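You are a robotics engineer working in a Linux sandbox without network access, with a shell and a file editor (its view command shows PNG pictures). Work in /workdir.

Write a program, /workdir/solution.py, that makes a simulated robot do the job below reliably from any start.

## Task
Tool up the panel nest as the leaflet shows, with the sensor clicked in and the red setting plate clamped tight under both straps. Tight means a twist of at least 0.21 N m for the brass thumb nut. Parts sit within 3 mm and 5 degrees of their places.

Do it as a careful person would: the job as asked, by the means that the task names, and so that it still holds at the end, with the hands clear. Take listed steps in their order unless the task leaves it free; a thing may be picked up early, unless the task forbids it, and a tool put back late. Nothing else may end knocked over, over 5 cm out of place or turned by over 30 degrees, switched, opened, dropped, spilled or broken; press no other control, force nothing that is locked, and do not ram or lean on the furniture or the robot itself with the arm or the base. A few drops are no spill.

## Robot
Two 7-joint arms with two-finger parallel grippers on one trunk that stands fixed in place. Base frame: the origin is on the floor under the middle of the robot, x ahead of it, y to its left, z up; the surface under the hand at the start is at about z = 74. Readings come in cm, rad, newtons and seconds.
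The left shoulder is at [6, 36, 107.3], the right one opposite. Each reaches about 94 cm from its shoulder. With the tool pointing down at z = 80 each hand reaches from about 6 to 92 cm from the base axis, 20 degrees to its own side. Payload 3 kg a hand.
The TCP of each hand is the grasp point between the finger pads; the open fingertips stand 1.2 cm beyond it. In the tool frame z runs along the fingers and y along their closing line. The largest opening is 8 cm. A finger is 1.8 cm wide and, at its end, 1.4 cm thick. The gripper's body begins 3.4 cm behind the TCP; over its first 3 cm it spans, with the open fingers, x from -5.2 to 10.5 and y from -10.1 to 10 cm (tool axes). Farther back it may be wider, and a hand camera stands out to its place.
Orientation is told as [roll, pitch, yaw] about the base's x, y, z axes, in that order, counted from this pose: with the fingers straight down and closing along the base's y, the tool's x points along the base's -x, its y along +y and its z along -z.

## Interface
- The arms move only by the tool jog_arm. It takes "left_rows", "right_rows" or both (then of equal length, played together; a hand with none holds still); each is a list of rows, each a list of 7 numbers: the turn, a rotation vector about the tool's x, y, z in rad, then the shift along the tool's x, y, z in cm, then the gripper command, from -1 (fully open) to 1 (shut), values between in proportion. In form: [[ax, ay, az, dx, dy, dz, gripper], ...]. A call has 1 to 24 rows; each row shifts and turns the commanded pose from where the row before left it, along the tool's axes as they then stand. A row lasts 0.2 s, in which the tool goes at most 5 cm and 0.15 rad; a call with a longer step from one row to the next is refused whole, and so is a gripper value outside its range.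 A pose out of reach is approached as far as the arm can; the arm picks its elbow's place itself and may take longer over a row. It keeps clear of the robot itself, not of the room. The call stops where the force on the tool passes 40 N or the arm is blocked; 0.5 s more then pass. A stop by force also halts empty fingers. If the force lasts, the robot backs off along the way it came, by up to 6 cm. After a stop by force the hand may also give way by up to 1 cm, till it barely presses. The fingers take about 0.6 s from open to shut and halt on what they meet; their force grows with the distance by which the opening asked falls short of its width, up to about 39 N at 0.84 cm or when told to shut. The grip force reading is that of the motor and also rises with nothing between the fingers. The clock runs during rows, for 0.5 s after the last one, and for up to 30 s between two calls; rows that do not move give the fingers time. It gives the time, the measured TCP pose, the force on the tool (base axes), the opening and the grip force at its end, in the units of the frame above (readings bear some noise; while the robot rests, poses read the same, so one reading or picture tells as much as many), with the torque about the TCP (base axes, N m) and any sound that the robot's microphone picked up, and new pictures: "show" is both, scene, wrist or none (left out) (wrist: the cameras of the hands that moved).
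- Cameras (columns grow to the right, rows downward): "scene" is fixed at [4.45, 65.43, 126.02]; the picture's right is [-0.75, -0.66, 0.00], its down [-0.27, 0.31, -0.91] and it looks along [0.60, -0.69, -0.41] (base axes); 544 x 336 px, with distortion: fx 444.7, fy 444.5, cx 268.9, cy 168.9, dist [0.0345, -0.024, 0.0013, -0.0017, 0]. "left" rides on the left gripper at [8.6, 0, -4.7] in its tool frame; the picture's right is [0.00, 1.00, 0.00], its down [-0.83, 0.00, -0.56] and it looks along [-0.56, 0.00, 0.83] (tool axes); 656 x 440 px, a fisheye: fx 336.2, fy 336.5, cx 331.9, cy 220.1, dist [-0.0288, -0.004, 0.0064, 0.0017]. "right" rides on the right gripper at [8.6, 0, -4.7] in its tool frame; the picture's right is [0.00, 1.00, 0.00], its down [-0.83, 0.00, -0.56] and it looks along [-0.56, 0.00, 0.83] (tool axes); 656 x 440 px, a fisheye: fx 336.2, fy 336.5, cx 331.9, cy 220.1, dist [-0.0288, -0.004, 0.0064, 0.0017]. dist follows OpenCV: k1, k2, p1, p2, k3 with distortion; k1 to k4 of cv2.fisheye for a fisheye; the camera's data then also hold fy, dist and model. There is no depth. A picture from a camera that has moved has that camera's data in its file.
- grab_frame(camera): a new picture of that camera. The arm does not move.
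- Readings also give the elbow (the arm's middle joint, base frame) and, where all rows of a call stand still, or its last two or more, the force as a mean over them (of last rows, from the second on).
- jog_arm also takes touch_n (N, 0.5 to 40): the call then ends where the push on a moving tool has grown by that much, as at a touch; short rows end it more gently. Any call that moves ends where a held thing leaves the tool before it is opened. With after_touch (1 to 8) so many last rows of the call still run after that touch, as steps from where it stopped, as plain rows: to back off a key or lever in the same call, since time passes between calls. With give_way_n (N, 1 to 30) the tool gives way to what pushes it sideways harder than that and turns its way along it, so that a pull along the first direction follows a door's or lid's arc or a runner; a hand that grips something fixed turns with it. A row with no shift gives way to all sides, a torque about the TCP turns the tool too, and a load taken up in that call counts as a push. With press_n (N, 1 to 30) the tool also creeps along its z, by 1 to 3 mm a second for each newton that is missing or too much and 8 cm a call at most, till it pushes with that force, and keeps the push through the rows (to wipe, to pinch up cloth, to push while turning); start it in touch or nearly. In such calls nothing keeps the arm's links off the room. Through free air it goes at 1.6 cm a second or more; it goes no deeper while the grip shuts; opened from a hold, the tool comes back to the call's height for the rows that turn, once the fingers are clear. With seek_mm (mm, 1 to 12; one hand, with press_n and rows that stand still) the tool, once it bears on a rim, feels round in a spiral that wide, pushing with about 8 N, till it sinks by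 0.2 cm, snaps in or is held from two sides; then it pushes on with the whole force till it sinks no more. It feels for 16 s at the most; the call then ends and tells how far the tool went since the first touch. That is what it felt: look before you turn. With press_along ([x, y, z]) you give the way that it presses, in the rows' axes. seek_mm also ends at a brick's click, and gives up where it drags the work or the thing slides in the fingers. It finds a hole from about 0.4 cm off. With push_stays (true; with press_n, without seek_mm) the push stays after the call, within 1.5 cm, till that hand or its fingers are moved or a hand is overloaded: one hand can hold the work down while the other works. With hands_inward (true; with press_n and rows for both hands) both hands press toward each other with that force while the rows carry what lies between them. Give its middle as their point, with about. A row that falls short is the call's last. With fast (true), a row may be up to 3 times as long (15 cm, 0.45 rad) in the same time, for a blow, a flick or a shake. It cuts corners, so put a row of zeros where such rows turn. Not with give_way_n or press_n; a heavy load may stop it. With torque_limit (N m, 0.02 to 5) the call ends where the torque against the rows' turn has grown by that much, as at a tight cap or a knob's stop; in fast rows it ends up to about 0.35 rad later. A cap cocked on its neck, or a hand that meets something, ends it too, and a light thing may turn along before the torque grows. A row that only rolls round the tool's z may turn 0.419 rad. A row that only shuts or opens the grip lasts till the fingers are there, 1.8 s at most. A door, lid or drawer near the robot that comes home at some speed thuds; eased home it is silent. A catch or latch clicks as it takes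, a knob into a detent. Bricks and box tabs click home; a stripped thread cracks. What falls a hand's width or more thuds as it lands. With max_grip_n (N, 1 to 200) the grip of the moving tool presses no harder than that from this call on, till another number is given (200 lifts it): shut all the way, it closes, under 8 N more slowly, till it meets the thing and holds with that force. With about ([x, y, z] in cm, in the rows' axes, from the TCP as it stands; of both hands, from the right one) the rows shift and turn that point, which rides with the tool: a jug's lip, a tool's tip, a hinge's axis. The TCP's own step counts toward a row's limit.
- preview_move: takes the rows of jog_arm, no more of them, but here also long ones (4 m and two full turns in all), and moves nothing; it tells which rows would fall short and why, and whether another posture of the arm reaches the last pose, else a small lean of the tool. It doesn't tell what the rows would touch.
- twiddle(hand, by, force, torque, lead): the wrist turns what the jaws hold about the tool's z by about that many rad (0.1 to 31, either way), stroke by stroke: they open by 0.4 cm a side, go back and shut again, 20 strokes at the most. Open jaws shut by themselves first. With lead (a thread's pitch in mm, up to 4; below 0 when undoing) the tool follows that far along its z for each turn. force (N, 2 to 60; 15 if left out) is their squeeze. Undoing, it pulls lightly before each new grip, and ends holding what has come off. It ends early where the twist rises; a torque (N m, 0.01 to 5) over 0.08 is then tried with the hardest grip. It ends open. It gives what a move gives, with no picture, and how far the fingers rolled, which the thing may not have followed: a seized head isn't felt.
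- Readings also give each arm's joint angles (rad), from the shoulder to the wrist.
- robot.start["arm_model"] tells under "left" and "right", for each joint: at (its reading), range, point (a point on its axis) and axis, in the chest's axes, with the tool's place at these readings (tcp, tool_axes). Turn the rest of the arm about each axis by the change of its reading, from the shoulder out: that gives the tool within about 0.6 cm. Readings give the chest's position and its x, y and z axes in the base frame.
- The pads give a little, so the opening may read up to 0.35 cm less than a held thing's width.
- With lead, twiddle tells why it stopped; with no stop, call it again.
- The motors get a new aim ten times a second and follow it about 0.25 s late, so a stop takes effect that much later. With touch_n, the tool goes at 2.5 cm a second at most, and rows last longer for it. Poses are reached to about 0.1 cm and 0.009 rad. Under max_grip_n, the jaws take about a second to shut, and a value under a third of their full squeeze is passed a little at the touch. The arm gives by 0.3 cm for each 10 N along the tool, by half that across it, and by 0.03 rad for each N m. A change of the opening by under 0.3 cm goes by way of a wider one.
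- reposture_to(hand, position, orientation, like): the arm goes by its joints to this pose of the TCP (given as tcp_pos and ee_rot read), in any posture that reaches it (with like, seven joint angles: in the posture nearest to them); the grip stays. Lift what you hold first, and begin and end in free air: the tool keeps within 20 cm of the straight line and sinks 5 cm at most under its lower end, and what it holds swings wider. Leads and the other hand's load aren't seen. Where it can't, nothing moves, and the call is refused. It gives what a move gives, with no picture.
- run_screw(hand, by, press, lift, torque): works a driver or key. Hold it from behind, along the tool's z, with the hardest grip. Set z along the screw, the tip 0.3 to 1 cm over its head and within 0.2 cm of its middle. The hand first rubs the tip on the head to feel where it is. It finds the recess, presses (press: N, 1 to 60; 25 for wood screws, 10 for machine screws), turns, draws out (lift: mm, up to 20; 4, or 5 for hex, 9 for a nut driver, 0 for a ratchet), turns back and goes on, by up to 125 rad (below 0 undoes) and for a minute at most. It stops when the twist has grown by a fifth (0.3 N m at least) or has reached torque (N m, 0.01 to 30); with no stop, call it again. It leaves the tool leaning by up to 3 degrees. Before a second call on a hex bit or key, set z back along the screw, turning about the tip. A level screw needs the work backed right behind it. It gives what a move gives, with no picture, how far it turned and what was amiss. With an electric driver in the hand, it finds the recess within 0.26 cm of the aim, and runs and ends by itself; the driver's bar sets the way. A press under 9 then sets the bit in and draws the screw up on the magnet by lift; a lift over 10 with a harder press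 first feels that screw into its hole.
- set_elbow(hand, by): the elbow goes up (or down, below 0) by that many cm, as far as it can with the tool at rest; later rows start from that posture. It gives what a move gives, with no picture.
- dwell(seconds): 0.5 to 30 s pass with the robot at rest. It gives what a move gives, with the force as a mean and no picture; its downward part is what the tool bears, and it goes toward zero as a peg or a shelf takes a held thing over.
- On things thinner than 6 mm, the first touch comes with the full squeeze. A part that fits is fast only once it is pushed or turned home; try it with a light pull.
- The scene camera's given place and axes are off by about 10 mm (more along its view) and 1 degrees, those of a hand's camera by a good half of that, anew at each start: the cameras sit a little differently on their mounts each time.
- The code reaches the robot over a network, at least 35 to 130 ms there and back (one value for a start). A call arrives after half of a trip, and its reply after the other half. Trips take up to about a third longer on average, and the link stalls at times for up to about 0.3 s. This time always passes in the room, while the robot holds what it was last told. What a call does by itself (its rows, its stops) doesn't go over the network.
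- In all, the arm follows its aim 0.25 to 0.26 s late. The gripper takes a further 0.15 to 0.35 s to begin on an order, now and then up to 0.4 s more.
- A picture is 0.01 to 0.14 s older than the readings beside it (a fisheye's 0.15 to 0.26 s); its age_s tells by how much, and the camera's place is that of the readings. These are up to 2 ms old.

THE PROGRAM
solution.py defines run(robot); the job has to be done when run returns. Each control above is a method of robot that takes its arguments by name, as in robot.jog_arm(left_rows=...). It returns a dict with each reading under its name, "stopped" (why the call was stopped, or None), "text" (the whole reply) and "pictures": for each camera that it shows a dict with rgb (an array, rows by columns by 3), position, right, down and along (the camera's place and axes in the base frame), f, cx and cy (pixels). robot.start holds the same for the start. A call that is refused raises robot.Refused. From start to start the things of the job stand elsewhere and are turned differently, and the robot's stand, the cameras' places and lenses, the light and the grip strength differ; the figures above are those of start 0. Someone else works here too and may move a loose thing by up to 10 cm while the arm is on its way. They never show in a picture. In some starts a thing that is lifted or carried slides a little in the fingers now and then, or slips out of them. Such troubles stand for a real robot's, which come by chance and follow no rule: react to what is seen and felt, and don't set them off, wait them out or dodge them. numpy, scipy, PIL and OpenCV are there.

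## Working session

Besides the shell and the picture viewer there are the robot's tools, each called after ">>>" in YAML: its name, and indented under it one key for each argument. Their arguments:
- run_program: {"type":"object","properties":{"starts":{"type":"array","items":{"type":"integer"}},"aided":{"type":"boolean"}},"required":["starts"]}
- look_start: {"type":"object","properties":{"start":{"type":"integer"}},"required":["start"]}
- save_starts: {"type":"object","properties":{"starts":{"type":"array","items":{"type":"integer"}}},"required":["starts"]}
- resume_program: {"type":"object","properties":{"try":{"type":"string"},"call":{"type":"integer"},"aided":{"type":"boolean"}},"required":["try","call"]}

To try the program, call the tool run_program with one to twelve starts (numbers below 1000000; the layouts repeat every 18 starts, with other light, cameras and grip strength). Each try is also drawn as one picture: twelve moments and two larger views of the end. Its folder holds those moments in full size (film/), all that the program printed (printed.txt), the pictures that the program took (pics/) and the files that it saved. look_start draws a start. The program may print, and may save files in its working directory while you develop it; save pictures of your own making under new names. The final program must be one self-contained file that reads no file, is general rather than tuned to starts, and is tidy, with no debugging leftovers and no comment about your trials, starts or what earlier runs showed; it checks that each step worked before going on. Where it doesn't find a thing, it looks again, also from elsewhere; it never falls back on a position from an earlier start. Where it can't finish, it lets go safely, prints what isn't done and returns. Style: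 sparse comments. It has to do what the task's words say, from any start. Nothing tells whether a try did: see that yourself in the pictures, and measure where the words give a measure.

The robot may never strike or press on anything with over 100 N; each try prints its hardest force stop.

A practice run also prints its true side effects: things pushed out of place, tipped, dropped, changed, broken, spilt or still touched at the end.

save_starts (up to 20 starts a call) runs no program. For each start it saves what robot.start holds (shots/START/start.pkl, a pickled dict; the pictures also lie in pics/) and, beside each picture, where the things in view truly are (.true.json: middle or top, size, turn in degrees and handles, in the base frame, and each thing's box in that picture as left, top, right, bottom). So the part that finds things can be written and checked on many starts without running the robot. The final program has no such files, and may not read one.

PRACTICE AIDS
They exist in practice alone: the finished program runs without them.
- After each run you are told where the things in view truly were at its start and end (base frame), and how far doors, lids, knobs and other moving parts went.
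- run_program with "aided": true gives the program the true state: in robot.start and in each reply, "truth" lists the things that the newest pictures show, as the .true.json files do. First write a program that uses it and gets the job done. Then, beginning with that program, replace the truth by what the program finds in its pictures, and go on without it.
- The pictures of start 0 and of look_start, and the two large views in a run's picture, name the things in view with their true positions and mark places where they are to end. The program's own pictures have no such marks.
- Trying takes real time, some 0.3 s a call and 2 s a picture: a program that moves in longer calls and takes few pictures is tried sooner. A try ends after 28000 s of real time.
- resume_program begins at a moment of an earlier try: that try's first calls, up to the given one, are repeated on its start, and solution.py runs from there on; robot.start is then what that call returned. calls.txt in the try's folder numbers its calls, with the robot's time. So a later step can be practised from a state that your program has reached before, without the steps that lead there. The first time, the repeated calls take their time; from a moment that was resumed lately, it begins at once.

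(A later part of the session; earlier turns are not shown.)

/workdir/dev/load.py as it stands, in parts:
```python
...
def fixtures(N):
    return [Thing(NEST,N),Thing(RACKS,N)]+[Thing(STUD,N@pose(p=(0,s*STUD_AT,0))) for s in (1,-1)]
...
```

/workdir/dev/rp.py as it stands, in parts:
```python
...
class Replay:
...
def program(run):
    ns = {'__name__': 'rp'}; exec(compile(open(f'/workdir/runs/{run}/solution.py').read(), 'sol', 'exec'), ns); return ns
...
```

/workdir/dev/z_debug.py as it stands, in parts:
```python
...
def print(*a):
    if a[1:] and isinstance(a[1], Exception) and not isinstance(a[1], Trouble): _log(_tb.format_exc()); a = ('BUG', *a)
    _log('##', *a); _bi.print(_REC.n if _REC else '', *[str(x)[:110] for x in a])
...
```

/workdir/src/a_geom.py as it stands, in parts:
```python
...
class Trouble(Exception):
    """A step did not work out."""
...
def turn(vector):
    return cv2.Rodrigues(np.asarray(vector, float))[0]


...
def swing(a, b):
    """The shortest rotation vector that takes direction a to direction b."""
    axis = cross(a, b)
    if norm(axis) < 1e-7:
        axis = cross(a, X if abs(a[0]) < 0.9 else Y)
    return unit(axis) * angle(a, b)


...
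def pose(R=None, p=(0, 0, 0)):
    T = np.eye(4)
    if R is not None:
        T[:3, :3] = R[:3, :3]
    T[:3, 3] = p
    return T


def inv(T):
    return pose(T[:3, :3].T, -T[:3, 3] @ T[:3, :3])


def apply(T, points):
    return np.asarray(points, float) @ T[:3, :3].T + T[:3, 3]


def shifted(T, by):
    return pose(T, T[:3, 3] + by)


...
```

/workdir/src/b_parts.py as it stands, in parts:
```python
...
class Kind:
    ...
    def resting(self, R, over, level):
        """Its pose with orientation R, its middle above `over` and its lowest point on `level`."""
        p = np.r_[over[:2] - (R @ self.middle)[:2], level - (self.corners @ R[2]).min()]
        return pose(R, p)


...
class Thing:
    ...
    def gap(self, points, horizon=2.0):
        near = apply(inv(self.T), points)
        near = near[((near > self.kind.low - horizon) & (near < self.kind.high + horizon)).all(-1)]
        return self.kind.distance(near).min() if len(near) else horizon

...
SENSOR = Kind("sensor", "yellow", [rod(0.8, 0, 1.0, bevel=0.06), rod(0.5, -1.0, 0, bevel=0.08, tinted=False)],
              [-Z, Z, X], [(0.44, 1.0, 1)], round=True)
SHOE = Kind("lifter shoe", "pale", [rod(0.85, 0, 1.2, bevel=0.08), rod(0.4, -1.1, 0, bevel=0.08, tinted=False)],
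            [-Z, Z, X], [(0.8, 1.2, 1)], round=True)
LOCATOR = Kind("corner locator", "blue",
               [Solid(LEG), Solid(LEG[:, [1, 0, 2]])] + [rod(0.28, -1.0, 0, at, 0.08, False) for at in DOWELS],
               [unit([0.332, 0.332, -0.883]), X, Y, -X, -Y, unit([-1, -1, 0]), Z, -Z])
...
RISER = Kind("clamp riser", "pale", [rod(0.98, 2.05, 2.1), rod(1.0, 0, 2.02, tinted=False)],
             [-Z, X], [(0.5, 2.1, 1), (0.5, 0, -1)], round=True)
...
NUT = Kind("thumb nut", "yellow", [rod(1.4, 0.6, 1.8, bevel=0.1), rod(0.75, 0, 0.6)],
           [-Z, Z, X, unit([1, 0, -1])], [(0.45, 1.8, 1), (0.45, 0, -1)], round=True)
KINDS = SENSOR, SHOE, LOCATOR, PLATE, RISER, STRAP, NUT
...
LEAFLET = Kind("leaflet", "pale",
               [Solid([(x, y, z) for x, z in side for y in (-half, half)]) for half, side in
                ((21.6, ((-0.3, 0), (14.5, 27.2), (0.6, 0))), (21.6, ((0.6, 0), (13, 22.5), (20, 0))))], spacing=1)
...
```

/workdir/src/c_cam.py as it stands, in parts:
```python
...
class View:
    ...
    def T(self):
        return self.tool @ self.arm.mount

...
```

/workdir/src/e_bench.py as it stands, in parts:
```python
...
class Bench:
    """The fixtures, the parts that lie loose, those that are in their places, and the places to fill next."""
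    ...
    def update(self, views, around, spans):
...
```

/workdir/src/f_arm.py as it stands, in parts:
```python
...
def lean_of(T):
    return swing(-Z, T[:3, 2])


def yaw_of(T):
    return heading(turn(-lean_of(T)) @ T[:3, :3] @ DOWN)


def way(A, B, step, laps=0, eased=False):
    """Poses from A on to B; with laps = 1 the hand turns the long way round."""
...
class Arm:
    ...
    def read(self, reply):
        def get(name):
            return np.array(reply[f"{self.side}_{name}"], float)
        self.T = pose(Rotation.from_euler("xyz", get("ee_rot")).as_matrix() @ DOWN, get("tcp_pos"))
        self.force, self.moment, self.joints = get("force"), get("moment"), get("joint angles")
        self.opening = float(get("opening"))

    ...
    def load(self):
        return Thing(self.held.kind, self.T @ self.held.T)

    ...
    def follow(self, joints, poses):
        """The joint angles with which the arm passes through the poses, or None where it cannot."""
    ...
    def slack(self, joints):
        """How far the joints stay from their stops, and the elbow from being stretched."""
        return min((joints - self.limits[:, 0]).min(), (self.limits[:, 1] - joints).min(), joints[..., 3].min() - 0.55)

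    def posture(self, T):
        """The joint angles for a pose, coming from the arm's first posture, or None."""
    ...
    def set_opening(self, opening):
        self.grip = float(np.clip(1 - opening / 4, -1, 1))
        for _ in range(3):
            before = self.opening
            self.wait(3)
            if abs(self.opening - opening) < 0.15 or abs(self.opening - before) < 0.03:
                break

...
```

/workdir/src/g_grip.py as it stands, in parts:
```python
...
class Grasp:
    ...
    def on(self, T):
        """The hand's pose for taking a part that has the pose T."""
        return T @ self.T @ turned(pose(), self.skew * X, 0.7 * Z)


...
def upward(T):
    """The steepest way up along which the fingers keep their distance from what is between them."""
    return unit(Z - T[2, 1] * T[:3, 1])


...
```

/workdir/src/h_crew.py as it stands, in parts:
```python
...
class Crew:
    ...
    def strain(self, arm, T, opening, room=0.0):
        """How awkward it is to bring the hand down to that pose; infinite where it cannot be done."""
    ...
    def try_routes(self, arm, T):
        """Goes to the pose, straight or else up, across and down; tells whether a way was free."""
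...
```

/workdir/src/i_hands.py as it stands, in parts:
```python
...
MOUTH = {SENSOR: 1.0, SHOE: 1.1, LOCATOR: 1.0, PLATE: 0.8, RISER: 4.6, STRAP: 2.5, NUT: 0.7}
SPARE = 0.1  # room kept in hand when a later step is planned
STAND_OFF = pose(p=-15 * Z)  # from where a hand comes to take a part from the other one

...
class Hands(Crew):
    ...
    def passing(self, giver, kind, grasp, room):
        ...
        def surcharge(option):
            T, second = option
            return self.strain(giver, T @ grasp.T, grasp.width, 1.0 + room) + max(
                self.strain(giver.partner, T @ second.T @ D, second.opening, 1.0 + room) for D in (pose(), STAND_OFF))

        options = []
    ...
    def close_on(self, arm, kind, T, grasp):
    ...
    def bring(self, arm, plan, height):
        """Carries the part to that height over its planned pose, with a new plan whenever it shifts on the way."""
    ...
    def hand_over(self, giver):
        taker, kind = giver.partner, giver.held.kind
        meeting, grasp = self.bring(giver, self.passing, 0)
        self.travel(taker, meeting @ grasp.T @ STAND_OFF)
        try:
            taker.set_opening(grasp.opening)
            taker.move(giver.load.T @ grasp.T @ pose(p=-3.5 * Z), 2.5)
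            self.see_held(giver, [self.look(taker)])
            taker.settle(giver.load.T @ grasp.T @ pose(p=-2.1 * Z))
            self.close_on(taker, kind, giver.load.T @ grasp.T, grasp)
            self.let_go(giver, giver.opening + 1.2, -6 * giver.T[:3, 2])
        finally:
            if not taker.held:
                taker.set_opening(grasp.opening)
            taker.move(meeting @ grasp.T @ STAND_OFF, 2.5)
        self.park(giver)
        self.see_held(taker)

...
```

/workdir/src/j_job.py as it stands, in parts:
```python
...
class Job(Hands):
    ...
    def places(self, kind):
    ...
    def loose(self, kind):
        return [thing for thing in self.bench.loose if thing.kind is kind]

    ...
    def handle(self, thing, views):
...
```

View /tmp/m.png

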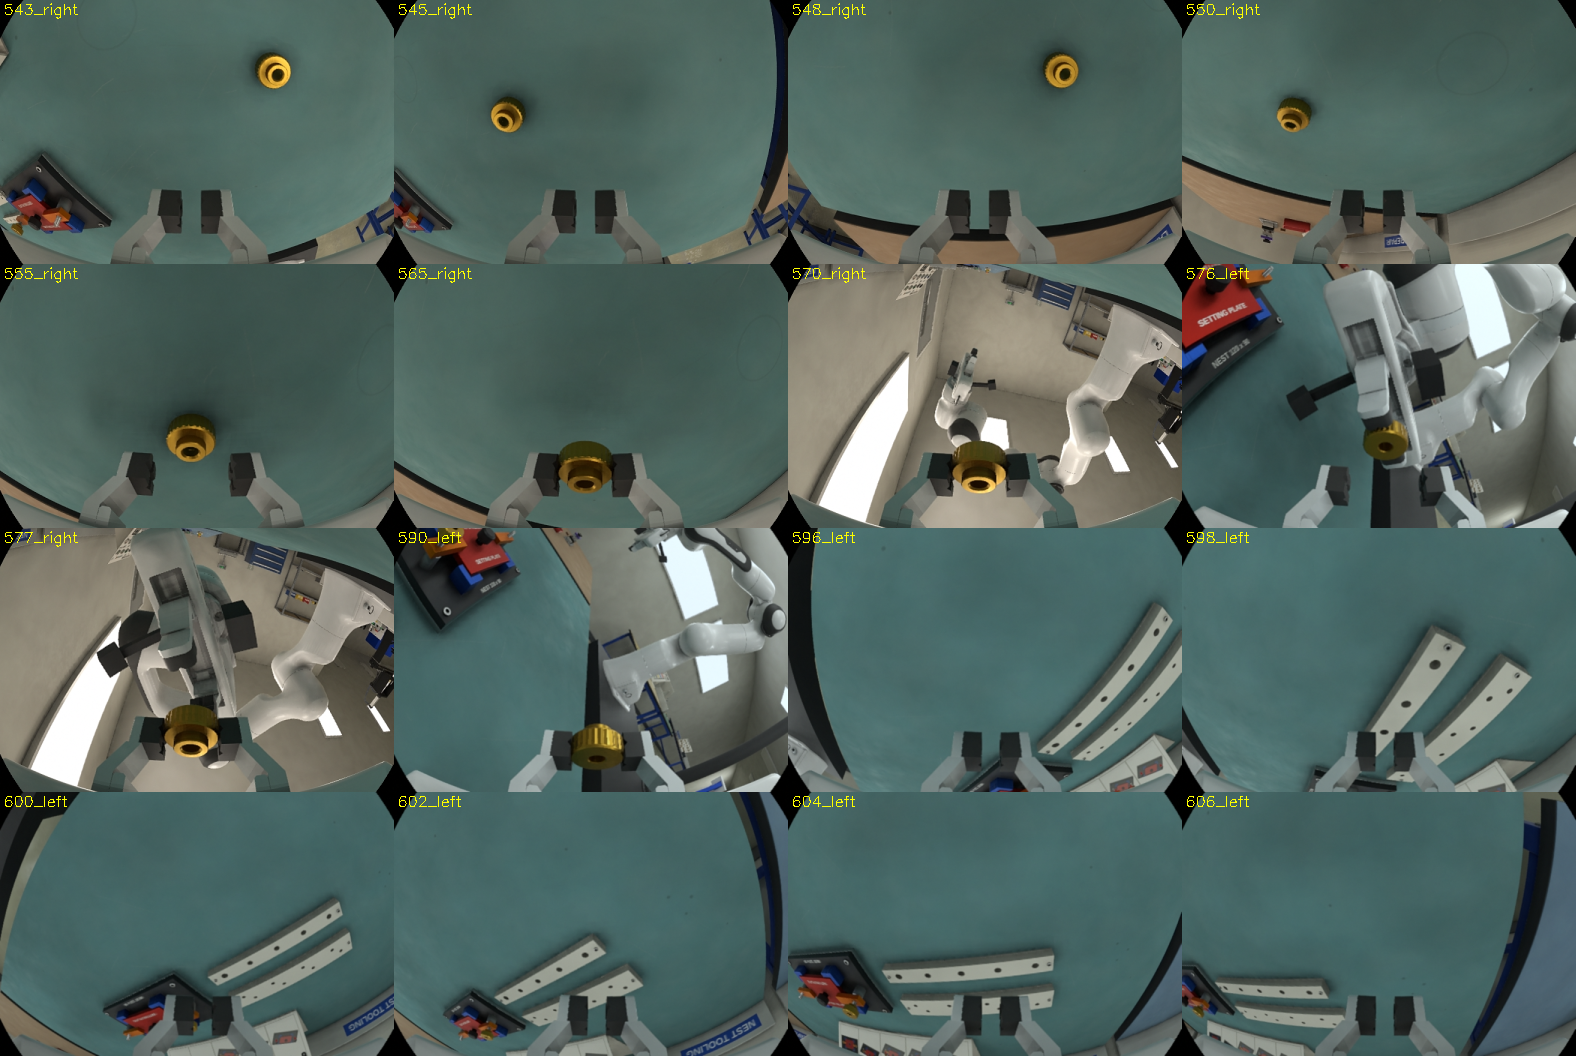

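```bash
cd /workdir && cp solution.py /tmp/final_v1_check.py && cat > solution.py <<'E'
import pickle
def run(robot):
    s = dict(robot.start)
    for k in ('time_s','left_tcp_pos','left_ee_rot','left_opening','left_joint angles','right_tcp_pos','right_joint angles','stopped','heard'):
        print(k, s.get(k))
    s['pictures'] = {}
    pickle.dump(s, open('st.pkl','wb'))
E
ls runs | awk -F_ '{print $1}' | uniq -c | tr '\n' ' '; for f in runs/01[0-4]*/log.txt; do echo $f $(grep -c '> hand_over' $f) $(grep -c '> put_down' $f) $(grep -c 'slipped' $f); done
```

```text
      1 002       1 003       1 004       1 005       3 006       8 007       4 008       6 009       1 010      12 011       8 012       8 013       8 014       8 015       8 017       2 018 runs/011_start1/log.txt 0 0 0
runs/011_start10/log.txt 1 0 0
runs/011_start12/log.txt 1 0 0
runs/011_start14/log.txt 1 0 0
runs/011_start16/log.txt 0 0 0
runs/011_start17/log.txt 0 0 0
runs/011_start3/log.txt 2 0 4
runs/011_start9/log.txt 2 2 0
runs/012_start16/log.txt 4 0 10
runs/012_start20/log.txt 0 0 2
runs/012_start29/log.txt 3 3 12
runs/012_start31/log.txt 4 1 8
runs/012_start5/log.txt 4 0 8
runs/012_start6/log.txt 2 0 6
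runs/012_start7/log.txt 5 0 8
runs/012_start8/log.txt 1 0 10
runs/013_start12/log.txt 2 1 8
runs/013_start14/log.txt 8 14 36
runs/013_start17/log.txt 7 0 14
runs/013_start20/log.txt 1 0 4
runs/013_start29/log.txt 2 2 10
runs/013_start5/log.txt 4 3 8
runs/013_start6/log.txt 0 0 10
runs/013_start7/log.txt 5 0 14
runs/014_start10/log.txt 4 0 10
runs/014_start14/log.txt 4 2 16
runs/014_start16/log.txt 2 0 6
runs/014_start17/log.txt 5 1 8
runs/014_start20/log.txt 3 1 8
runs/014_start3/log.txt 3 0 10
runs/014_start31/log.txt 2 0 8
runs/014_start8/log.txt 3 0 6
```

>>> resume_program:
  try: "018_start1025"
  call: 538

```text
start 1025: the program ran to its end; ended at 904 s after 0 calls; force stops 0; side effects: ns nut1 is still touched; picture: runs/019_start1025/film.png
truly, at the start (base frame, cm): lifter shoe middle [46.6, 22.7, 75.2], turned 172.0 degrees; corner locator middle [71.5, 21.0, 75.4], turned 92.0 degrees; lifter shoe middle [76.3, 9.3, 75.2], turned -52.0 degrees; corner locator middle [73.2, 33.8, 75.4], turned -22.0 degrees; lifter shoe middle [54.2, 9.8, 75.2], turned 156.0 degrees; corner locator middle [54.9, 42.7, 75.4], turned 157.0 degrees; lifter shoe middle [47.4, 4.1, 75.2], turned 114.0 degrees; corner locator middle [38.6, 15.4, 75.4], turned -158.0 degrees; setting plate middle [49.0, -27.2, 75.7], turned 16.0 degrees; clamp riser middle [74.4, 0.2, 75.1], turned -35.0 degrees; strap clamp middle [73.1, -37.5, 74.5], turned 65.0 degrees; clamp riser middle [47.6, -3.1, 75.1], turned 81.0 degrees; strap clamp middle [64.6, -50.5, 74.5], turned -154.0 degrees; gloss sensor middle [68.6, -14.8, 75.0], turned -138.0 degrees; brass thumb nut middle [73.7, -8.8, 74.9], turned 78.0 degrees; brass thumb nut middle [67.1, -40.3, 74.9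], turned -162.0 degrees
truly, at the end (base frame, cm): lifter shoe middle [62.0, -8.4, 76.0], turned 128.0 degrees; corner locator middle [55.7, 0.7, 76.5], turned 90.0 degrees; lifter shoe middle [62.0, -1.5, 76.0], turned -31.0 degrees; corner locator middle [64.3, 0.8, 76.5], turned 0.0 degrees; lifter shoe middle [58.0, -8.3, 76.0], turned 149.0 degrees; corner locator middle [64.3, -10.7, 76.5], turned -90.0 degrees; lifter shoe middle [58.0, -1.6, 76.0], turned 81.0 degrees; corner locator middle [55.7, -10.7, 76.5], turned 180.0 degrees; setting plate middle [60.0, -5.0, 78.8], turned 90.0 degrees; clamp riser middle [60.0, -14.5, 77.1], turned 17.0 degrees; strap clamp middle [60.0, 2.9, 78.6], turned 90.0 degrees; clamp riser middle [60.0, 4.5, 77.1], turned 109.0 degrees; strap clamp middle [60.0, -12.9, 78.6], turned -90.0 degrees; gloss sensor middle [60.0, -5.0, 76.0], turned -166.0 degrees; brass thumb nut middle [60.0, 4.5, 80.8], turned 86.0 degrees; brass thumb nut middle [41.8, 42.9, 98.3], turned -40.0 degrees
time_s 904.3
left_tcp_pos [42.01, 43.13, 98.89]
left_ee_rot [-0.204, 0.3, 0.504]
left_opening 2.68
left_joint angles [-0.169, -0.293, -0.14, 2.585, 0.246, 1.112, 0.099]
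right_tcp_pos [41.95, -49.97, 102.06]
right_joint angles [-0.682, -0.344, 0.328, 2.524, 0.042, 1.124, -0.403]
stopped None
heard None
```

>>> resume_program:
  try: "018_start1025"
  call: 537

```text
start 1025: the program ran to its end; ended at 898 s after 0 calls; force stops 0; side effects: ns nut1 is still touched; picture: runs/020_start1025/film.png
truly, at the start (base frame, cm): lifter shoe middle [46.6, 22.7, 75.2], turned 172.0 degrees; corner locator middle [71.5, 21.0, 75.4], turned 92.0 degrees; lifter shoe middle [76.3, 9.3, 75.2], turned -52.0 degrees; corner locator middle [73.2, 33.8, 75.4], turned -22.0 degrees; lifter shoe middle [54.2, 9.8, 75.2], turned 156.0 degrees; corner locator middle [54.9, 42.7, 75.4], turned 157.0 degrees; lifter shoe middle [47.4, 4.1, 75.2], turned 114.0 degrees; corner locator middle [38.6, 15.4, 75.4], turned -158.0 degrees; setting plate middle [49.0, -27.2, 75.7], turned 16.0 degrees; clamp riser middle [74.4, 0.2, 75.1], turned -35.0 degrees; strap clamp middle [73.1, -37.5, 74.5], turned 65.0 degrees; clamp riser middle [47.6, -3.1, 75.1], turned 81.0 degrees; strap clamp middle [64.6, -50.5, 74.5], turned -154.0 degrees; gloss sensor middle [68.6, -14.8, 75.0], turned -138.0 degrees; brass thumb nut middle [73.7, -8.8, 74.9], turned 78.0 degrees; brass thumb nut middle [67.1, -40.3, 74.9], turned -162.0 degrees
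truly, at the end (base frame, cm): corner locator middle [55.7, 0.7, 76.5], turned 90.0 degrees; corner locator middle [64.3, 0.8, 76.5], turned 0.0 degrees; corner locator middle [64.3, -10.7, 76.5], turned -90.0 degrees; corner locator middle [55.7, -10.7, 76.5], turned 180.0 degrees; setting plate middle [60.0, -5.0, 78.8], turned 90.0 degrees; clamp riser middle [60.0, -14.5, 77.1], turned 17.0 degrees; strap clamp middle [60.0, 2.9, 78.6], turned 90.0 degrees; clamp riser middle [60.0, 4.5, 77.1], turned 109.0 degrees; strap clamp middle [60.0, -12.9, 78.6], turned -90.0 degrees; brass thumb nut middle [60.0, 4.5, 80.8], turned 86.0 degrees; brass thumb nut middle [42.1, 15.8, 87.0], turned -1.0 degrees
time_s 897.9
left_tcp_pos [42.12, 16.5, 87.0]
left_ee_rot [1.574, 0.519, 3.141]
left_opening 2.71
left_joint angles [-0.051, 0.442, 0.014, 2.55, 1.531, 1.574, 1.203]
right_tcp_pos [41.93, -49.95, 102.05]
right_joint angles [-0.682, -0.344, 0.328, 2.524, 0.042, 1.124, -0.403]
stopped None
heard None
```

```bash
cd /workdir && cp /tmp/final_v1_check.py solution.py && md5sum solution.py
```

```text
3c0759118826366011862907bcc17826  solution.py
```

```bash
cd /workdir && cat > dev/hi.py <<'E'
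import glob, pickle, numpy as np, sys, collections
tot = collections.Counter()
for f in sorted(glob.glob('runs/01[1-4]*/rec.pkl')):
    start, calls = pickle.load(open(f,'rb'))
    ep = {'left':None,'right':None}; out=[]
    for n,(name,kw,rep) in enumerate(calls,1):
        if not isinstance(rep,dict): continue
        for s in ep:
            rows = kw.get(s+'_rows')
            if rows is None and kw.get('hand')!=s: continue
            if name=='twiddle': continue
            shut = rows[-1][6]==1 if rows is not None else ep[s] is not None
            if shut and rep[s+'_opening']>0.3:
                z = rep[s+'_tcp_pos'][2]-74
                if ep[s] is None: ep[s]=[n,z,z]
                ep[s][2]=max(ep[s][2],z)
            elif ep[s] is not None:
                if shut: ep[s][2]=max(ep[s][2],rep[s+'_tcp_pos'][2]-74)
                out.append((ep[s][0],s[0],round(ep[s][1]),round(ep[s][2]))); ep[s]=None
    for o in out: tot[('taken over' if o[2]>8 else 'picked', o[3])]+=1
    print(f.split('/')[1], len(out), [o for o in out if o[3]>15])
for k in sorted(tot): print(k,tot[k])
E
python dev/hi.py; ls shots | head -30; cat dev/sm.py | head -80; ls runs/019_start1025 runs/020_start1025
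```

```text
011_start1 16 []
011_start10 17 []
011_start12 17 []
011_start14 17 []
011_start16 0 []
011_start17 16 []
011_start3 20 [(346, 'l', 10, 21)]
011_start9 20 [(111, 'l', 11, 20)]
012_start16 27 [(127, 'l', 3, 19), (242, 'r', 11, 20), (365, 'r', 11, 21), (409, 'l', 11, 21)]
012_start20 10 []
012_start29 29 [(281, 'r', 11, 22)]
012_start31 27 [(117, 'r', 11, 21), (410, 'r', 2, 19)]
012_start5 16 [(205, 'l', 11, 22), (399, 'r', 10, 24)]
012_start6 11 [(207, 'r', 11, 20)]
012_start7 19 [(281, 'l', 11, 21), (326, 'r', 11, 22)]
012_start8 23 []
013_start12 23 [(223, 'r', 11, 22), (360, 'l', 2, 19)]
013_start14 55 [(264, 'r', 10, 21)]
013_start17 30 [(214, 'l', 11, 18), (367, 'r', 3, 28), (415, 'l', 5, 19), (615, 'l', 11, 21), (707, 'r', 10, 21)]
013_start20 14 [(180, 'l', 3, 19), (308, 'l', 11, 21)]
013_start29 26 [(125, 'r', 11, 20), (324, 'l', 2, 19), (340, 'r', 14, 18)]
013_start5 28 [(206, 'l', 11, 22), (484, 'r', 11, 21)]
013_start6 23 [(311, 'l', 3, 19)]
013_start7 30 [(251, 'r', 11, 20), (392, 'l', 14, 18)]
014_start10 27 [(427, 'r', 11, 28)]
014_start14 31 [(217, 'l', 11, 21), (318, 'r', 11, 22), (490, 'l', 2, 19), (507, 'r', 14, 28), (854, 'r', 2, 28)]
014_start16 22 [(345, 'l', 10, 20)]
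014_start17 28 [(267, 'l', 11, 22), (549, 'r', 14, 18), (899, 'r', 11, 21), (1046, 'l', 13, 19)]
014_start20 25 [(90, 'l', 11, 21), (242, 'r', 11, 21), (468, 'l', 10, 21)]
014_start3 25 [(241, 'r', 10, 20), (399, 'r', 11, 20)]
014_start31 21 [(290, 'r', 11, 22)]
014_start8 24 [(227, 'l', 11, 21), (559, 'r', 11, 20)]
('picked', 1) 2
('picked', 2) 6
('picked', 3) 2
('picked', 5) 10
('picked', 6) 47
('picked', 7) 116
('picked', 8) 7
('picked', 9) 128
('picked', 10) 146
('picked', 11) 138
('picked', 12) 14
('picked', 13) 5
('picked', 14) 19
('picked', 19) 8
('picked', 28) 2
('taken over', 10) 4
('taken over', 11) 7
('taken over', 12) 4
('taken over', 13) 3
('taken over', 14) 6
('taken over', 15) 2
('taken over', 18) 4
('taken over', 19) 1
('taken over', 20) 9
('taken over', 21) 16
('taken over', 22) 8
('taken over', 24) 1
('taken over', 28) 2
0
1
10
1013
11
12
13
14
15
16
17
2
3
4
5
6
7
8
9
import sys,cv2,numpy as np,pickle
# sm.py pkl cols scale idx[:crop]...
S=pickle.load(open(sys.argv[1],'rb')); cols,sc=int(sys.argv[2]),float(sys.argv[3])
ims=[]
for f in sys.argv[4:]:
    crop=None
    if ':' in f: f,c=f.split(':'); crop=list(map(int,c.split(',')))
    im=S[int(f)]['pic']['rgb'][...,::-1]
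    if crop: im=im[crop[1]:crop[3],crop[0]:crop[2]]
    im=im[::-1,::-1]
    im=cv2.resize(im,None,fx=sc,fy=sc,interpolation=cv2.INTER_CUBIC if sc>1 else cv2.INTER_AREA)
    cv2.putText(im,f,(3,14),0,0.5,(0,255,255),1)
    ims.append(im)
h=max(i.shape[0] for i in ims); w=max(i.shape[1] for i in ims)
ims=[cv2.copyMakeBorder(i,0,h-i.shape[0],0,w-i.shape[1],0) for i in ims]
while len(ims)%cols: ims.append(np.zeros_like(ims[0]))
cv2.imwrite('/workdir/pics/a.png',np.vstack([np.hstack(ims[i:i+cols]) for i in range(0,len(ims),cols)]))
runs/019_start1025:
calls.txt
film
film.png
printed.txt
solution.py
st.pkl

runs/020_start1025:
calls.txt
film
film.png
pics
printed.txt
solution.py
st.pkl
```

>>> save_starts:
  starts: [1025,1013]

```text
shots/1025: start.pkl, pics/000_scene.true.json, pics/000_right.true.json, pics/000_left.true.json
shots/1013: start.pkl, pics/000_scene.true.json, pics/000_right.true.json, pics/000_left.true.json
```

```bash
cd /workdir && for d in runs/01[1-4]*; do echo $d $(tail -1 $d/printed.txt | cut -c1-120) $(grep -c 'no loose' $d/printed.txt); done; cat dev/chaos.py; sed -n '/> hand_over/,+45p' runs/014_start10/log.txt | cut -c1-190 | sed -n 140,200p
```

```text
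runs/011_start1 535 The nest is tooled up and clamped. 0
runs/011_start10 568 The nest is tooled up and clamped. 0
runs/011_start12 594 The nest is tooled up and clamped. 0
runs/011_start14 556 The nest is tooled up and clamped. 0
runs/011_start16 221 Not done: 1 x sensor not in place; 4 x lifter shoe not in place; 4 x corner locator not in place; 1 x setting 0
runs/011_start17 523 The nest is tooled up and clamped. 0
runs/011_start3 629 The nest is tooled up and clamped. 0
runs/011_start5 0
runs/011_start6 0
runs/011_start7 0
runs/011_start8 0
runs/011_start9 655 The nest is tooled up and clamped. 0
runs/012_start16 763 The nest is tooled up and clamped. 0
runs/012_start20 0
runs/012_start29 897 The nest is tooled up and clamped. 0
runs/012_start31 837 The nest is tooled up and clamped. 0
runs/012_start5 587 Not done: 1 x setting plate not in place; 2 x clamp riser not in place; 2 x strap clamp not in place; 2 x thum 0
runs/012_start6 359 Not done: 3 x corner locator not in place; 1 x setting plate not in place; 2 x clamp riser not in place; 2 x s 0
runs/012_start7 669 Not done: 2 x strap clamp not in place; 2 x thumb nut not in place; a thumb nut is not tight 0
runs/012_start8 688 The nest is tooled up and clamped. 0
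runs/013_start12 733 The nest is tooled up and clamped. 0
runs/013_start14 1584 Not done: 1 x thumb nut not in place; a thumb nut is not tight 1
runs/013_start17 1016 The nest is tooled up and clamped. 0
runs/013_start20 510 Not done: 1 x clamp riser not in place; 2 x strap clamp not in place; 2 x thumb nut not in place; a thumb nut 0
runs/013_start29 890 The nest is tooled up and clamped. 0
runs/013_start5 829 The nest is tooled up and clamped. 0
runs/013_start6 831 The nest is tooled up and clamped. 0
runs/013_start7 914 The nest is tooled up and clamped. 0
runs/014_start10 885 The nest is tooled up and clamped. 0
runs/014_start14 966 The nest is tooled up and clamped. 0
runs/014_start16 723 The nest is tooled up and clamped. 0
runs/014_start17 1161 The nest is tooled up and clamped. 1
runs/014_start20 846 The nest is tooled up and clamped. 0
runs/014_start3 789 The nest is tooled up and clamped. 0
runs/014_start31 753 The nest is tooled up and clamped. 0
runs/014_start8 756 The nest is tooled up and clamped. 0

# development only: drops parts on purpose to exercise the recovery
_jog, _drops = Arm.jog, {}
def _chaos_jog(self, rows, **options):
    global _dice
    if '_dice' not in globals(): _dice = np.random.default_rng(int(self.robot.start['pictures']['left']['rgb'].sum()))
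    if self.held and not self.partner.held and not options and len(rows) >= 4 and np.abs(rows).max() > 0.3 \
            and _drops.get(self.held.kind, 0) < 1 + (self.held.kind in (SHOE, RISER)) and _dice.random() < 0.013 * len(rows):
        _drops[self.held.kind] = _drops.get(self.held.kind, 0) + 1
        k = _dice.integers(len(rows)); g = 1 - (self.opening + 0.8) / 4; print('CHAOS', self.held.kind.name)
        self.robot.jog_arm(**{self.side + '_rows': [[*map(float, r), 1.0 if i < k else g] for i, r in enumerate(rows)]})
        self.robot.jog_arm(**{self.side + '_rows': [[0.0] * 6 + [g]] * 3})
        rows = np.zeros((8, 6))
    return _jog(self, rows, **options)
Arm.jog = _chaos_jog
_seat, _turned = Job.let_go, []
def _crooked(self, arm, opening, away):
    if arm.held and arm.held.kind is STRAP and not _turned and arm.load.T[2, 3] > 77.5:
        _turned.append(1)
    elif _turned == [1] and self.placed(NUT) and self.tight and not arm.held:
        _turned.append(2); _seat(self, arm, opening, away); print('CHAOS strap')
        s = [t for t in self.placed(STRAP) if norm(t.middle - self.tight[0].middle) > 5][0]
        return self.straighten(Thing(STRAP, s.T @ pose(turn(Z * 0.16))))
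    return _seat(self, arm, opening, away)
Job.let_go = _crooked
415 759s L 4r  [72.64 29.   85.03] [ 0.    0.   -1.55] F [ 1.  0. -0.] Mz 0.0 o 1.13 
416 762s L 12r  [41.4   0.34 86.03] [ 0.01 -0.79 -1.58] F [-0.  0. -1.] Mz -0.03 o 1.13 
> see_held left
417 763s L 1r {'show': 'wrist'} [41.42  0.37 86.02] [ 0.01 -0.79 -1.58] F [ 0.  0. -0.] Mz 0.01 o 1.13 
  held moved [ 0. -0.  0.] [-0.  0. -0.] mid [0.14 0.45 1.86] score 0.88
418 767s R 19r  [ 42.38 -12.06  95.17] [-0.01 -0.79  1.58] F [-0. -0. -1.] Mz 0.01 o 4.2 
419 768s R 3r  [ 42.38 -12.08  95.17] [-0.01 -0.79  1.57] F [ 0. -0.  1.] Mz -0.01 o 4.2 
420 770s R 8r  [42.44 -3.91 87.1 ] [-0.01 -0.78  1.58] F [-0.  0.  1.] Mz -0.01 o 4.2 
421 771s R 1r {'show': 'wrist'} [42.44 -3.93 87.11] [-0.01 -0.78  1.58] F [ 1.  0. -1.] Mz 0.02 o 4.2 
> see_held left (v)
422 772s L 1r {'show': 'wrist'} [41.44  0.39 86.01] [ 0.01 -0.79 -1.58] F [ 1.  0. -0.] Mz -0.01 o 1.13 
  held moved [-0.    0.02  0.  ] [0. 0. 0.] mid [0.14 0.47 1.86] score 0.83
423 773s R 4r {'touch_n': 5} [42.23 -2.92 85.99] [ 0.   -0.78  1.56] F [ 0. -0.  0.] Mz -0.01 o 4.2 
424 774s R 1r {'touch_n': 5} [42.31 -2.8  86.07] [-0.02 -0.78  1.58] F [-0.  1.  1.] Mz 0.01 o 4.2 
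425 776s R 7r {'touch_n': 5} [42.41 -1.8  84.84] [-0.   -0.78  1.58] F [0. 1. 0.] Mz 0.0 o 4.2 
426 778s R 5r {'touch_n': 4} [42.33 -1.36 84.58] [ 0.   -0.78  1.56] F [0. 0. 1.] Mz 0.05 o 4.2 
427 779s R 3r  [42.35 -1.37 84.59] [ 0.   -0.78  1.56] F [-0. -0. -0.] Mz 0.05 o 2.95 
428 780s R 3r  [42.35 -1.37 84.59] [ 0.   -0.78  1.56] F [-0.  0.  0.] Mz -0.12 o 2.95 
> let_go left 2.33 [-0.01  4.28  4.21]
429 782s L 3r  [41.45  0.38 86.01] [ 0.01 -0.79 -1.58] F [-0.  1.  0.] Mz -0.01 o 2.33 
430 784s L 7r  [41.38  4.72 90.3 ] [ 0.01 -0.79 -1.58] F [-1.  0. -0.] Mz -0.01 o 2.33 
431 786s R 9r  [ 42.38 -12.17  95.18] [ 0.   -0.79  1.57] F [-1.  0.  1.] Mz 0.01 o 2.95 
432 791s L 20r  [ 42.05  49.97 102.06] [-0.   0.2  0. ] F [-0. -0.  1.] Mz 0.02 o 2.33 
433 796s L reposture_to {'position': [42.0, 50.0, 102.0], 'orientation': [0.0, 0.2, 0.0], 'like': [-0.2, -0.32, -0.14, 2.52, -0.12, 1.13, -0.27]} [ 42.02  49.98 102.01] [0.01 0.2  0.  ] F [-
> see_held right
434 797s R 1r {'show': 'wrist'} [ 42.37 -12.16  95.19] [ 0.   -0.79  1.57] F [-1. -0. -1.] Mz 0.0 o 2.95 
  held moved [ 0.   -0.03  0.  ] [ 0.  0. -0.] mid [-0.39  0.42  0.36] score 0.80
> seat right
435 798s R 4r  [ 42.33 -12.22 101.93] [ 0.   -0.79  1.57] F [0. 1. 0.] Mz -0.01 o 2.95 
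436 803s R 19r  [ 64.98   4.39 102.19] [-0.    0.01 -3.14] F [-1.  1.  0.] Mz 0.02 o 2.95 
437 805s R 8r  [65.02  4.29 79.72] [-0.    0.    3.14] F [ 0.  1. -0.] Mz -0.01 o 2.95 
> see_held right
438 806s R 1r {'show': 'wrist'} [65.04  4.27 79.74] [-0.    0.    3.14] F [-1.  0. -1.] Mz 0.0 o 2.95 
  held moved [ 0.  0. -0.] [-0. -0.  0.] mid [-0.39  0.42  0.36] score 0.82
439 807s R 3r {'touch_n': 5} [65.06  4.31 78.82] [0.   0.01 3.14] F [-0.  0. -1.] Mz -0.01 o 2.95 
440 809s R 9r {'touch_n': 3} [65.13  4.32 78.24] [-0.    0.    3.14] F [ 1. -0.  0.] Mz 0.0 o 2.95 stopped in row 9 (right hand): the force on the tool changed by as much as was asked; the c
441 818s R 5r {'press_n': 8, 'seek_mm': 4} [65.1   4.28 77.34] [0.   0.01 3.12] F [ 3. -1.  0.] Mz 0.02 o 2.95 the right tool went since the first touch: [-0.01, -0.03, 0.01]|stopped in row 
> let_go right 4.30 [0. 0. 4.]
442 820s R 3r  [65.1   4.28 77.35] [0.   0.01 3.12] F [-1.  0.  1.] Mz 0.0 o 4.33 
443 821s R 5r  [65.13  4.27 81.36] [0.   0.01 3.12] F [0. 0. 0.] Mz -0.02 o 4.33 
444 822s R 1r {'show': 'wrist'} [65.14  4.31 81.35] [0.   0.01 3.12] F [ 0. -1. -0.] Mz -0.02 o 4.33 
> inspect [43.32 35.71 75.6 ]
445 828s R 24r  [ 42.32 -48.78 101.63] [0.01 0.2  0.06] F [-0.  1.  1.] Mz -0.02 o 4.33 
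446 828s R 2r  [ 41.87 -49.88 102.07] [0.01 0.2  0.  ] F [-1.  1.  0.] Mz 0.01 o 4.33 
447 832s R reposture_to {'position': [42.0, -50.0, 102.0], 'orientation': [0.0, 0.2, 0.0], 'like': [0.04, -0.34, -0.37, 2.52, -0.2, 1.14, -0.2]} [ 41.95 -50.03 102.  ] [0.  0.2 0. ] F [ 0. -
```

```bash
cd /workdir && nproc && cat > dev/cap.py <<'E'
# replays a recorded run and saves the state at each loaded travel and at each hand-over's end
import sys, pickle, numpy as np
sys.path.insert(0,'/workdir/dev')
import rp
run=sys.argv[1]
ns=rp.program(run); robot=rp.Replay(run); out=[]
Job=ns['Job']
def th(t): return None if t is None else (t.kind.name,t.T)
def state(job,arm,**kw):
    b=job.bench
    return dict(run=run,n=robot.n,side=arm.side,arms={a.side:dict(T=a.T,joints=a.joints,opening=a.opening,held=th(a.held)) for a in job.arms},
      nest=b.nest,fixtures=list(map(th,b.fixtures)),placed=list(map(th,b.placed)),loose=list(map(th,b.loose)),wanted=list(map(th,b.wanted)),**kw)
tr=Job.travel
def travel(self,arm,T):
    if arm.held: out.append(state(self,arm,what='travel',T=T))
    return tr(self,arm,T)
Job.travel=travel
lg=Job.let_go
def let_go(self,arm,o,away):
    lg(self,arm,o,away)
    if arm.partner.held: out.append(state(self,arm.partner,what='taken'))
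Job.let_go=let_go
try: ns['run'](robot)
except rp.End: pass
pickle.dump((dict(robot.start,pictures={}),out),open(f'/tmp/cap_{run}.pkl','wb'))
print(run,robot.n,len(robot.calls),len(out))
E
export OMP_NUM_THREADS=1 OPENBLAS_NUM_THREADS=1; time (ls runs | grep -E '^01[34]' | timeout 560 xargs -P $(nproc) -I{} sh -c 'python dev/cap.py {} | tail -1')
```

```text
2
013_start12 733 733 20
013_start14 1584 1584 42
013_start17 1016 1016 35
real	9m20.006s
user	8m35.382s
sys	0m1.567s
```

```bash
cd /workdir && export OMP_NUM_THREADS=1 OPENBLAS_NUM_THREADS=1; (nohup sh -c 'for r in 014_start14 014_start10 014_start17 014_start20 014_start3 014_start8; do python dev/cap.py $r | tail -1; done' > /tmp/cap.log 2>&1 &) ; cat > dev/rt.py <<'E'
import sys, glob, pickle, time, numpy as np
np.set_printoptions(precision=2,suppress=True,linewidth=200)
def load(path):
    ns={'__name__':'x'}; exec(compile(''.join(open(f).read() for f in sorted(glob.glob(path+'/*.py'))),'s','exec'),ns); return ns
class R:
    class Refused(Exception): pass
def build(ns,start,s):
    r=R(); r.start=start; job=ns['Job'](r)
    kinds={v.name:v for v in ns.values() if isinstance(v,ns['Kind'])}
    th=lambda t: t and ns['Thing'](kinds[t[0]],t[1])
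    b=job.bench=ns['Bench'](s['nest'])
    for k in 'fixtures placed loose wanted'.split(): setattr(b,k,[th(t) for t in s[k]])
    job.path=[]
    for a in job.arms:
        d=s['arms'][a.side]; a.T,a.joints,a.opening,a.held=d['T'],d['joints'],d['opening'],th(d['held'])
        def move(T,step=4.8,laps=0,a=a,**k):
            j=a.follow(a.joints,ns['way'](a.T,T,4.8,laps)); a.joints=j[-1]; a.T=T; job.path.append((a.side,T[:3,3].copy(),laps))
        def unwind(a=a):
            a.T,a.joints=a.rest,a.posture(a.rest); job.path.append((a.side,a.T[:3,3].copy(),'unwind'))
        a.move,a.unwind=move,unwind
    return job,[a for a in job.arms if a.side==s['side']][0]
def cases():
    for f in sorted(glob.glob('/tmp/cap_*.pkl')):
        start,out=pickle.load(open(f,'rb'))
        for i,s in enumerate(out): yield start,s,(out[i+1] if i+1<len(out) else None)
if __name__=='__main__':
    ns=load(sys.argv[1])
    for start,s,nx in cases():
        if s['what']!='travel': continue
        job,arm=build(ns,start,s); z0=arm.T[2,3]-74; t=time.process_time(); A=arm.T; j=arm.joints
        try: job.travel(arm,s['T'])
        except ns['NoWay']: print('NOWAY')
        top=max([p[1][2]-74 for p in job.path]+[0])
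        if top>max(14.5,z0+0.5): print(s['run'],s['n'],arm.side,arm.held.kind.name,'from',A[:3,3],'yaw %.2f'%ns['yaw_of'](A),ns['lean_of'](A),j,'\n     to',s['T'][:3,3],'yaw %.2f'%ns['yaw_of'](s['T']),ns['lean_of'](s['T']),arm.posture(s['T']),'top %.0f'%top,'%.1fs'%(time.process_time()-t),[p[1:] for p in job.path])
E
python dev/rt.py src
```

```text
013_start12 363 left corner locator from [79.39 40.91 80.13] yaw 1.35 [ 0.01  0.17 -0.  ] [ 0.04  1.07 -0.16  1.07  0.13  1.19  1.23] 
     to [55.77  6.39 80.  ] yaw -1.57 [ 0.39  0.   -0.  ] [ 0.35  0.65  0.28  1.88 -0.61  0.96 -0.54] top 19 0.3s [(array([79.39, 40.91, 92.98]), np.int64(0)), (array([55.77,  6.39, 92.98]), np.int64(0)), (array([55.77,  6.39, 80.  ]), np.int64(0))]
013_start17 370 right lifter shoe from [37.63 35.58 80.56] yaw -0.04 [-0.01 -0.2   0.  ] [ 1.03  1.09  0.25  1.08 -0.5   0.96  1.47] 
     to [42.03 -1.4  83.8 ] yaw -1.39 [ 1.32 -0.08  0.  ] [ 0.43  0.42  0.04  2.49  2.03  1.2  -0.04] top 28 0.3s [(array([ 42., -50., 102.]), np.int64(0)), (array([42.03, -1.4 , 83.8 ]), np.int64(0))]
013_start17 418 left lifter shoe from [63.19 -6.31 82.64] yaw -0.02 [ 0.  0. -0.] [ 1.03  0.89 -0.5   1.49  0.49  0.9   0.36] 
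     to [42.    1.4  87.07] yaw -1.56 [-1.57  0.    0.  ] [ 0.17  0.48  0.2   2.47  1.9   1.42 -2.98] top 19 0.3s [(array([63.19, -6.31, 92.94]), np.int64(0)), (array([42.  ,  1.4 , 92.94]), np.int64(0)), (array([42.  ,  1.4 , 87.07]), np.int64(0))]
```

```bash
cd /workdir && cat dev/ed.py; python - <<'E'
import re
def sub(f,a,b):
    s=open(f).read(); assert s.count(a)==1,(f,a); open(f,'w').write(s.replace(a,b))
sub('src/i_hands.py','''            return self.strain(giver, T @ grasp.T, grasp.width, 1.0 + room) + max(
                self.strain(giver.partner, T @ second.T @ D, second.opening, 1.0 + room) for D in (pose(), STAND_OFF))
''','''            return sum(max(self.strain(arm, T @ hold.T @ D, hold.width + 1.2, 1.0 + room) for D in (pose(), STAND_OFF))
                       for arm, hold in ((giver, grasp), (giver.partner, second)))
''')
sub('src/i_hands.py','''            self.close_on(taker, kind, giver.load.T @ grasp.T, grasp)
            self.let_go(giver, giver.opening + 1.2, -6 * giver.T[:3, 2])
        finally:
            if not taker.held:
                taker.set_opening(grasp.opening)
            taker.move(meeting @ grasp.T @ STAND_OFF, 2.5)
''','''            self.close_on(taker, kind, giver.load.T @ grasp.T, grasp)
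            self.let_go(giver, giver.opening + 1.2, (giver.T @ STAND_OFF - giver.T)[:3, 3])
        finally:
            if not taker.held:
                taker.set_opening(grasp.opening)
                taker.move(meeting @ grasp.T @ STAND_OFF, 2.5)
''')
sub('src/i_hands.py',"# from where a hand comes to take a part from the other one","# where the empty hand stands before and after a part is passed on")
E
cat > dev/rt2.py <<'E'
import sys; sys.path.insert(0,'/workdir/dev')
from rt import *
ns=load(sys.argv[1]); tops=[]
for start,s,nx in cases():
    if s['what']!='taken' or not nx or nx['what']!='travel' or nx['side']!=s['side'] or nx['n']-s['n']>9: continue
    job,arm=build(ns,start,s); g=arm.partner; z0=arm.T[2,3]-74; t=time.process_time(); A=arm.T; j=arm.joints
    back=g.T@ns['pose'](p=(0,0,-9)); st=job.strain(g,back,g.opening,1.0); jj=g.follow(g.joints,ns['way'](g.T,back,4.8))
    g.move(back); gj=g.slack(g.joints); ok=job.try_routes(g,g.rest); g.unwind(); job.path=[]
    try: job.travel(arm,nx['T'])
    except ns['NoWay']: print('NOWAY')
    top=max([p[1][2]-74 for p in job.path]+[z0]); tops.append(round(top))
    print(s['run'],s['n'],arm.side,arm.held.kind.name,'giver strain %.2f slack %.2f'%(st,gj),ok,'z0 %.0f top %.0f'%(z0,top),'legs',len(job.path),'%.1fs'%(time.process_time()-t))
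    if top>15: print('    from',A[:3,3],'yaw %.2f'%ns['yaw_of'](A),ns['lean_of'](A),j,'\n     to',nx['T'][:3,3],'yaw %.2f'%ns['yaw_of'](nx['T']),ns['lean_of'](nx['T']),arm.posture(nx['T']))
print(sorted(tops))
E
python dev/rt2.py src; cat /tmp/cap.log
```

```text
def ed(name, *pairs):
    import glob
    p = glob.glob(f'/workdir/src/{name}*.py')[0] if '/' not in name else name
    s = open(p).read()
    for a, b in zip(pairs[::2], pairs[1::2]):
        assert s.count(a) == 1, (s.count(a), a)
        s = s.replace(a, b)
    open(p, 'w').write(s)
013_start12 226 right lifter shoe giver strain 0.00 slack 0.60 True z0 11 top 11 legs 2 0.5s
013_start14 106 left lifter shoe giver strain 0.00 slack 0.47 True z0 10 top 14 legs 3 0.2s
013_start14 267 right corner locator giver strain 0.16 slack 0.33 True z0 10 top 10 legs 2 0.2s
013_start17 217 left lifter shoe giver strain 0.01 slack 0.28 True z0 10 top 10 legs 2 0.1s
013_start17 386 left lifter shoe giver strain 0.11 slack 0.35 True z0 11 top 11 legs 2 0.2s
013_start17 443 right lifter shoe giver strain 0.00 slack 0.45 True z0 10 top 14 legs 3 0.1s
013_start17 618 left corner locator giver strain 0.09 slack 0.25 True z0 11 top 11 legs 2 0.1s
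013_start17 710 right corner locator giver strain 0.13 slack 0.33 True z0 10 top 10 legs 2 0.2s
[10, 10, 10, 11, 11, 11, 14, 14]
```

```bash
cd /workdir && cat > dev/rt3.py <<'E'
# kinematics-only trial of pick -> hand-over -> seat; reports how high the load goes
import sys; sys.path.insert(0,'/workdir/dev')
from rt import *
ns=load(sys.argv[1]); globals().update({k:v for k,v in ns.items() if not k.startswith('__') and k not in ('R','load')})
start=pickle.load(open('shots/1025/start.pkl','rb'))
def trial(seed):
    rng=np.random.default_rng(seed)
    r=R(); r.start=start; job=Job(r); nest=pose(p=(60,rng.choice([-10,-5,0]),76))
    b=job.bench=Bench(nest); b.fixtures.append(Thing(LEAFLET,nest@pose(p=(22,0,-2)))); job.surveyed=True
    kind=[NUT,NUT,SHOE,SHOE,SENSOR,LOCATOR,LOCATOR,RISER][seed%8]
    for k in KINDS[:KINDS.index(kind)]: b.placed+=job.places(k)
    pl=job.places(kind); rng.shuffle(pl); n=rng.integers(len(pl)); b.placed+=pl[:n]; b.wanted=pl[n:]
    def put(k,down):
        while True:
            t=Thing(k,k.resting(turn(Z*rng.uniform(0,7))@turn(swing(down,-Z)),np.array([rng.uniform(38,78),rng.uniform(-48,44),0]),74))
            if b.gap(apply(t.T,k.corners),horizon=4)>3.5: b.loose.append(t); return t
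    for k in KINDS[KINDS.index(kind)+1:]:
        for _ in job.places(k): put(k,k.rests[0])
    thing=put(kind,kind.rests[rng.integers(1,len(kind.rests))] if kind in(LOCATOR,RISER) else [Z,Z,X][rng.integers(3)])
    tops={}; log=[]
    for a in job.arms:
        a.T,a.joints=a.rest,a.posture(a.rest)
        def move(T,step=4.8,laps=0,a=a,**k):
            j=a.follow(a.joints,way(a.T,T,4.8,laps))
            if j is None or a.slack(j)<-0.02: raise Trouble('joint limit '+a.side)
            a.joints,a.T=j[-1],T
            if a.held: tops[a.side[0]]=max(tops.get(a.side[0],0),round(T[2,3]-74)); log.append((a.side[0],T[:3,3],round(yaw_of(T),2),lean_of(T),a.joints))
        def unwind(a=a): a.T,a.joints=a.rest,a.posture(a.rest); move(a.T,a=a)
        def so(o,a=a): a.opening=o
        a.move,a.unwind,a.set_opening,a.look=move,(lambda a=a,move=move:(setattr(a,'T',a.rest),setattr(a,'joints',a.posture(a.rest)),move(a.rest))),so,None
    job.look=lambda a:None; job.see_held=lambda *a:False
    def close_on(a,k,T,g): a.move(T); a.opening=g.width-0.1; a.held=Thing(k,inv(g.T))
    def pick(a,t,g,v):
        T=g.on(t.T); job.travel(a,shifted(T,4*upward(T))); close_on(a,t.kind,T,g); b.loose.remove(t); a.move(shifted(T,4*Z))
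    job.close_on,job.pick=close_on,pick; end=[]
    job.seat=lambda a:(job.bring(a,job.seating,MOUTH[kind]+1.4),end.append('seat'))
    job.put_down=lambda a:(job.bring(a,job.laying,4.5),end.append('lay'))
    t=time.process_time()
    try: job.handle(thing,[])
    except Trouble as e: end.append('FAIL %s'%e)
    print(seed,kind.name,thing.middle,'tilt %.0f'%np.degrees(thing.tilt),tops,end,'%.0fs'%(time.process_time()-t),flush=True)
    if len(sys.argv)>3:
        for l in log: print('   ',*l)
    return list(tops.values())
seeds=eval(sys.argv[2]); print(sorted(sum(map(trial,seeds),[])))
E
export OMP_NUM_THREADS=1 OPENBLAS_NUM_THREADS=1; timeout 560 python dev/rt3.py src 'range(48)'; cat /tmp/cap.log
```

```text
014_start14 966 966 32
014_start10 885 885 28
014_start17 1161 1161 35
014_start20 846 846 29
```

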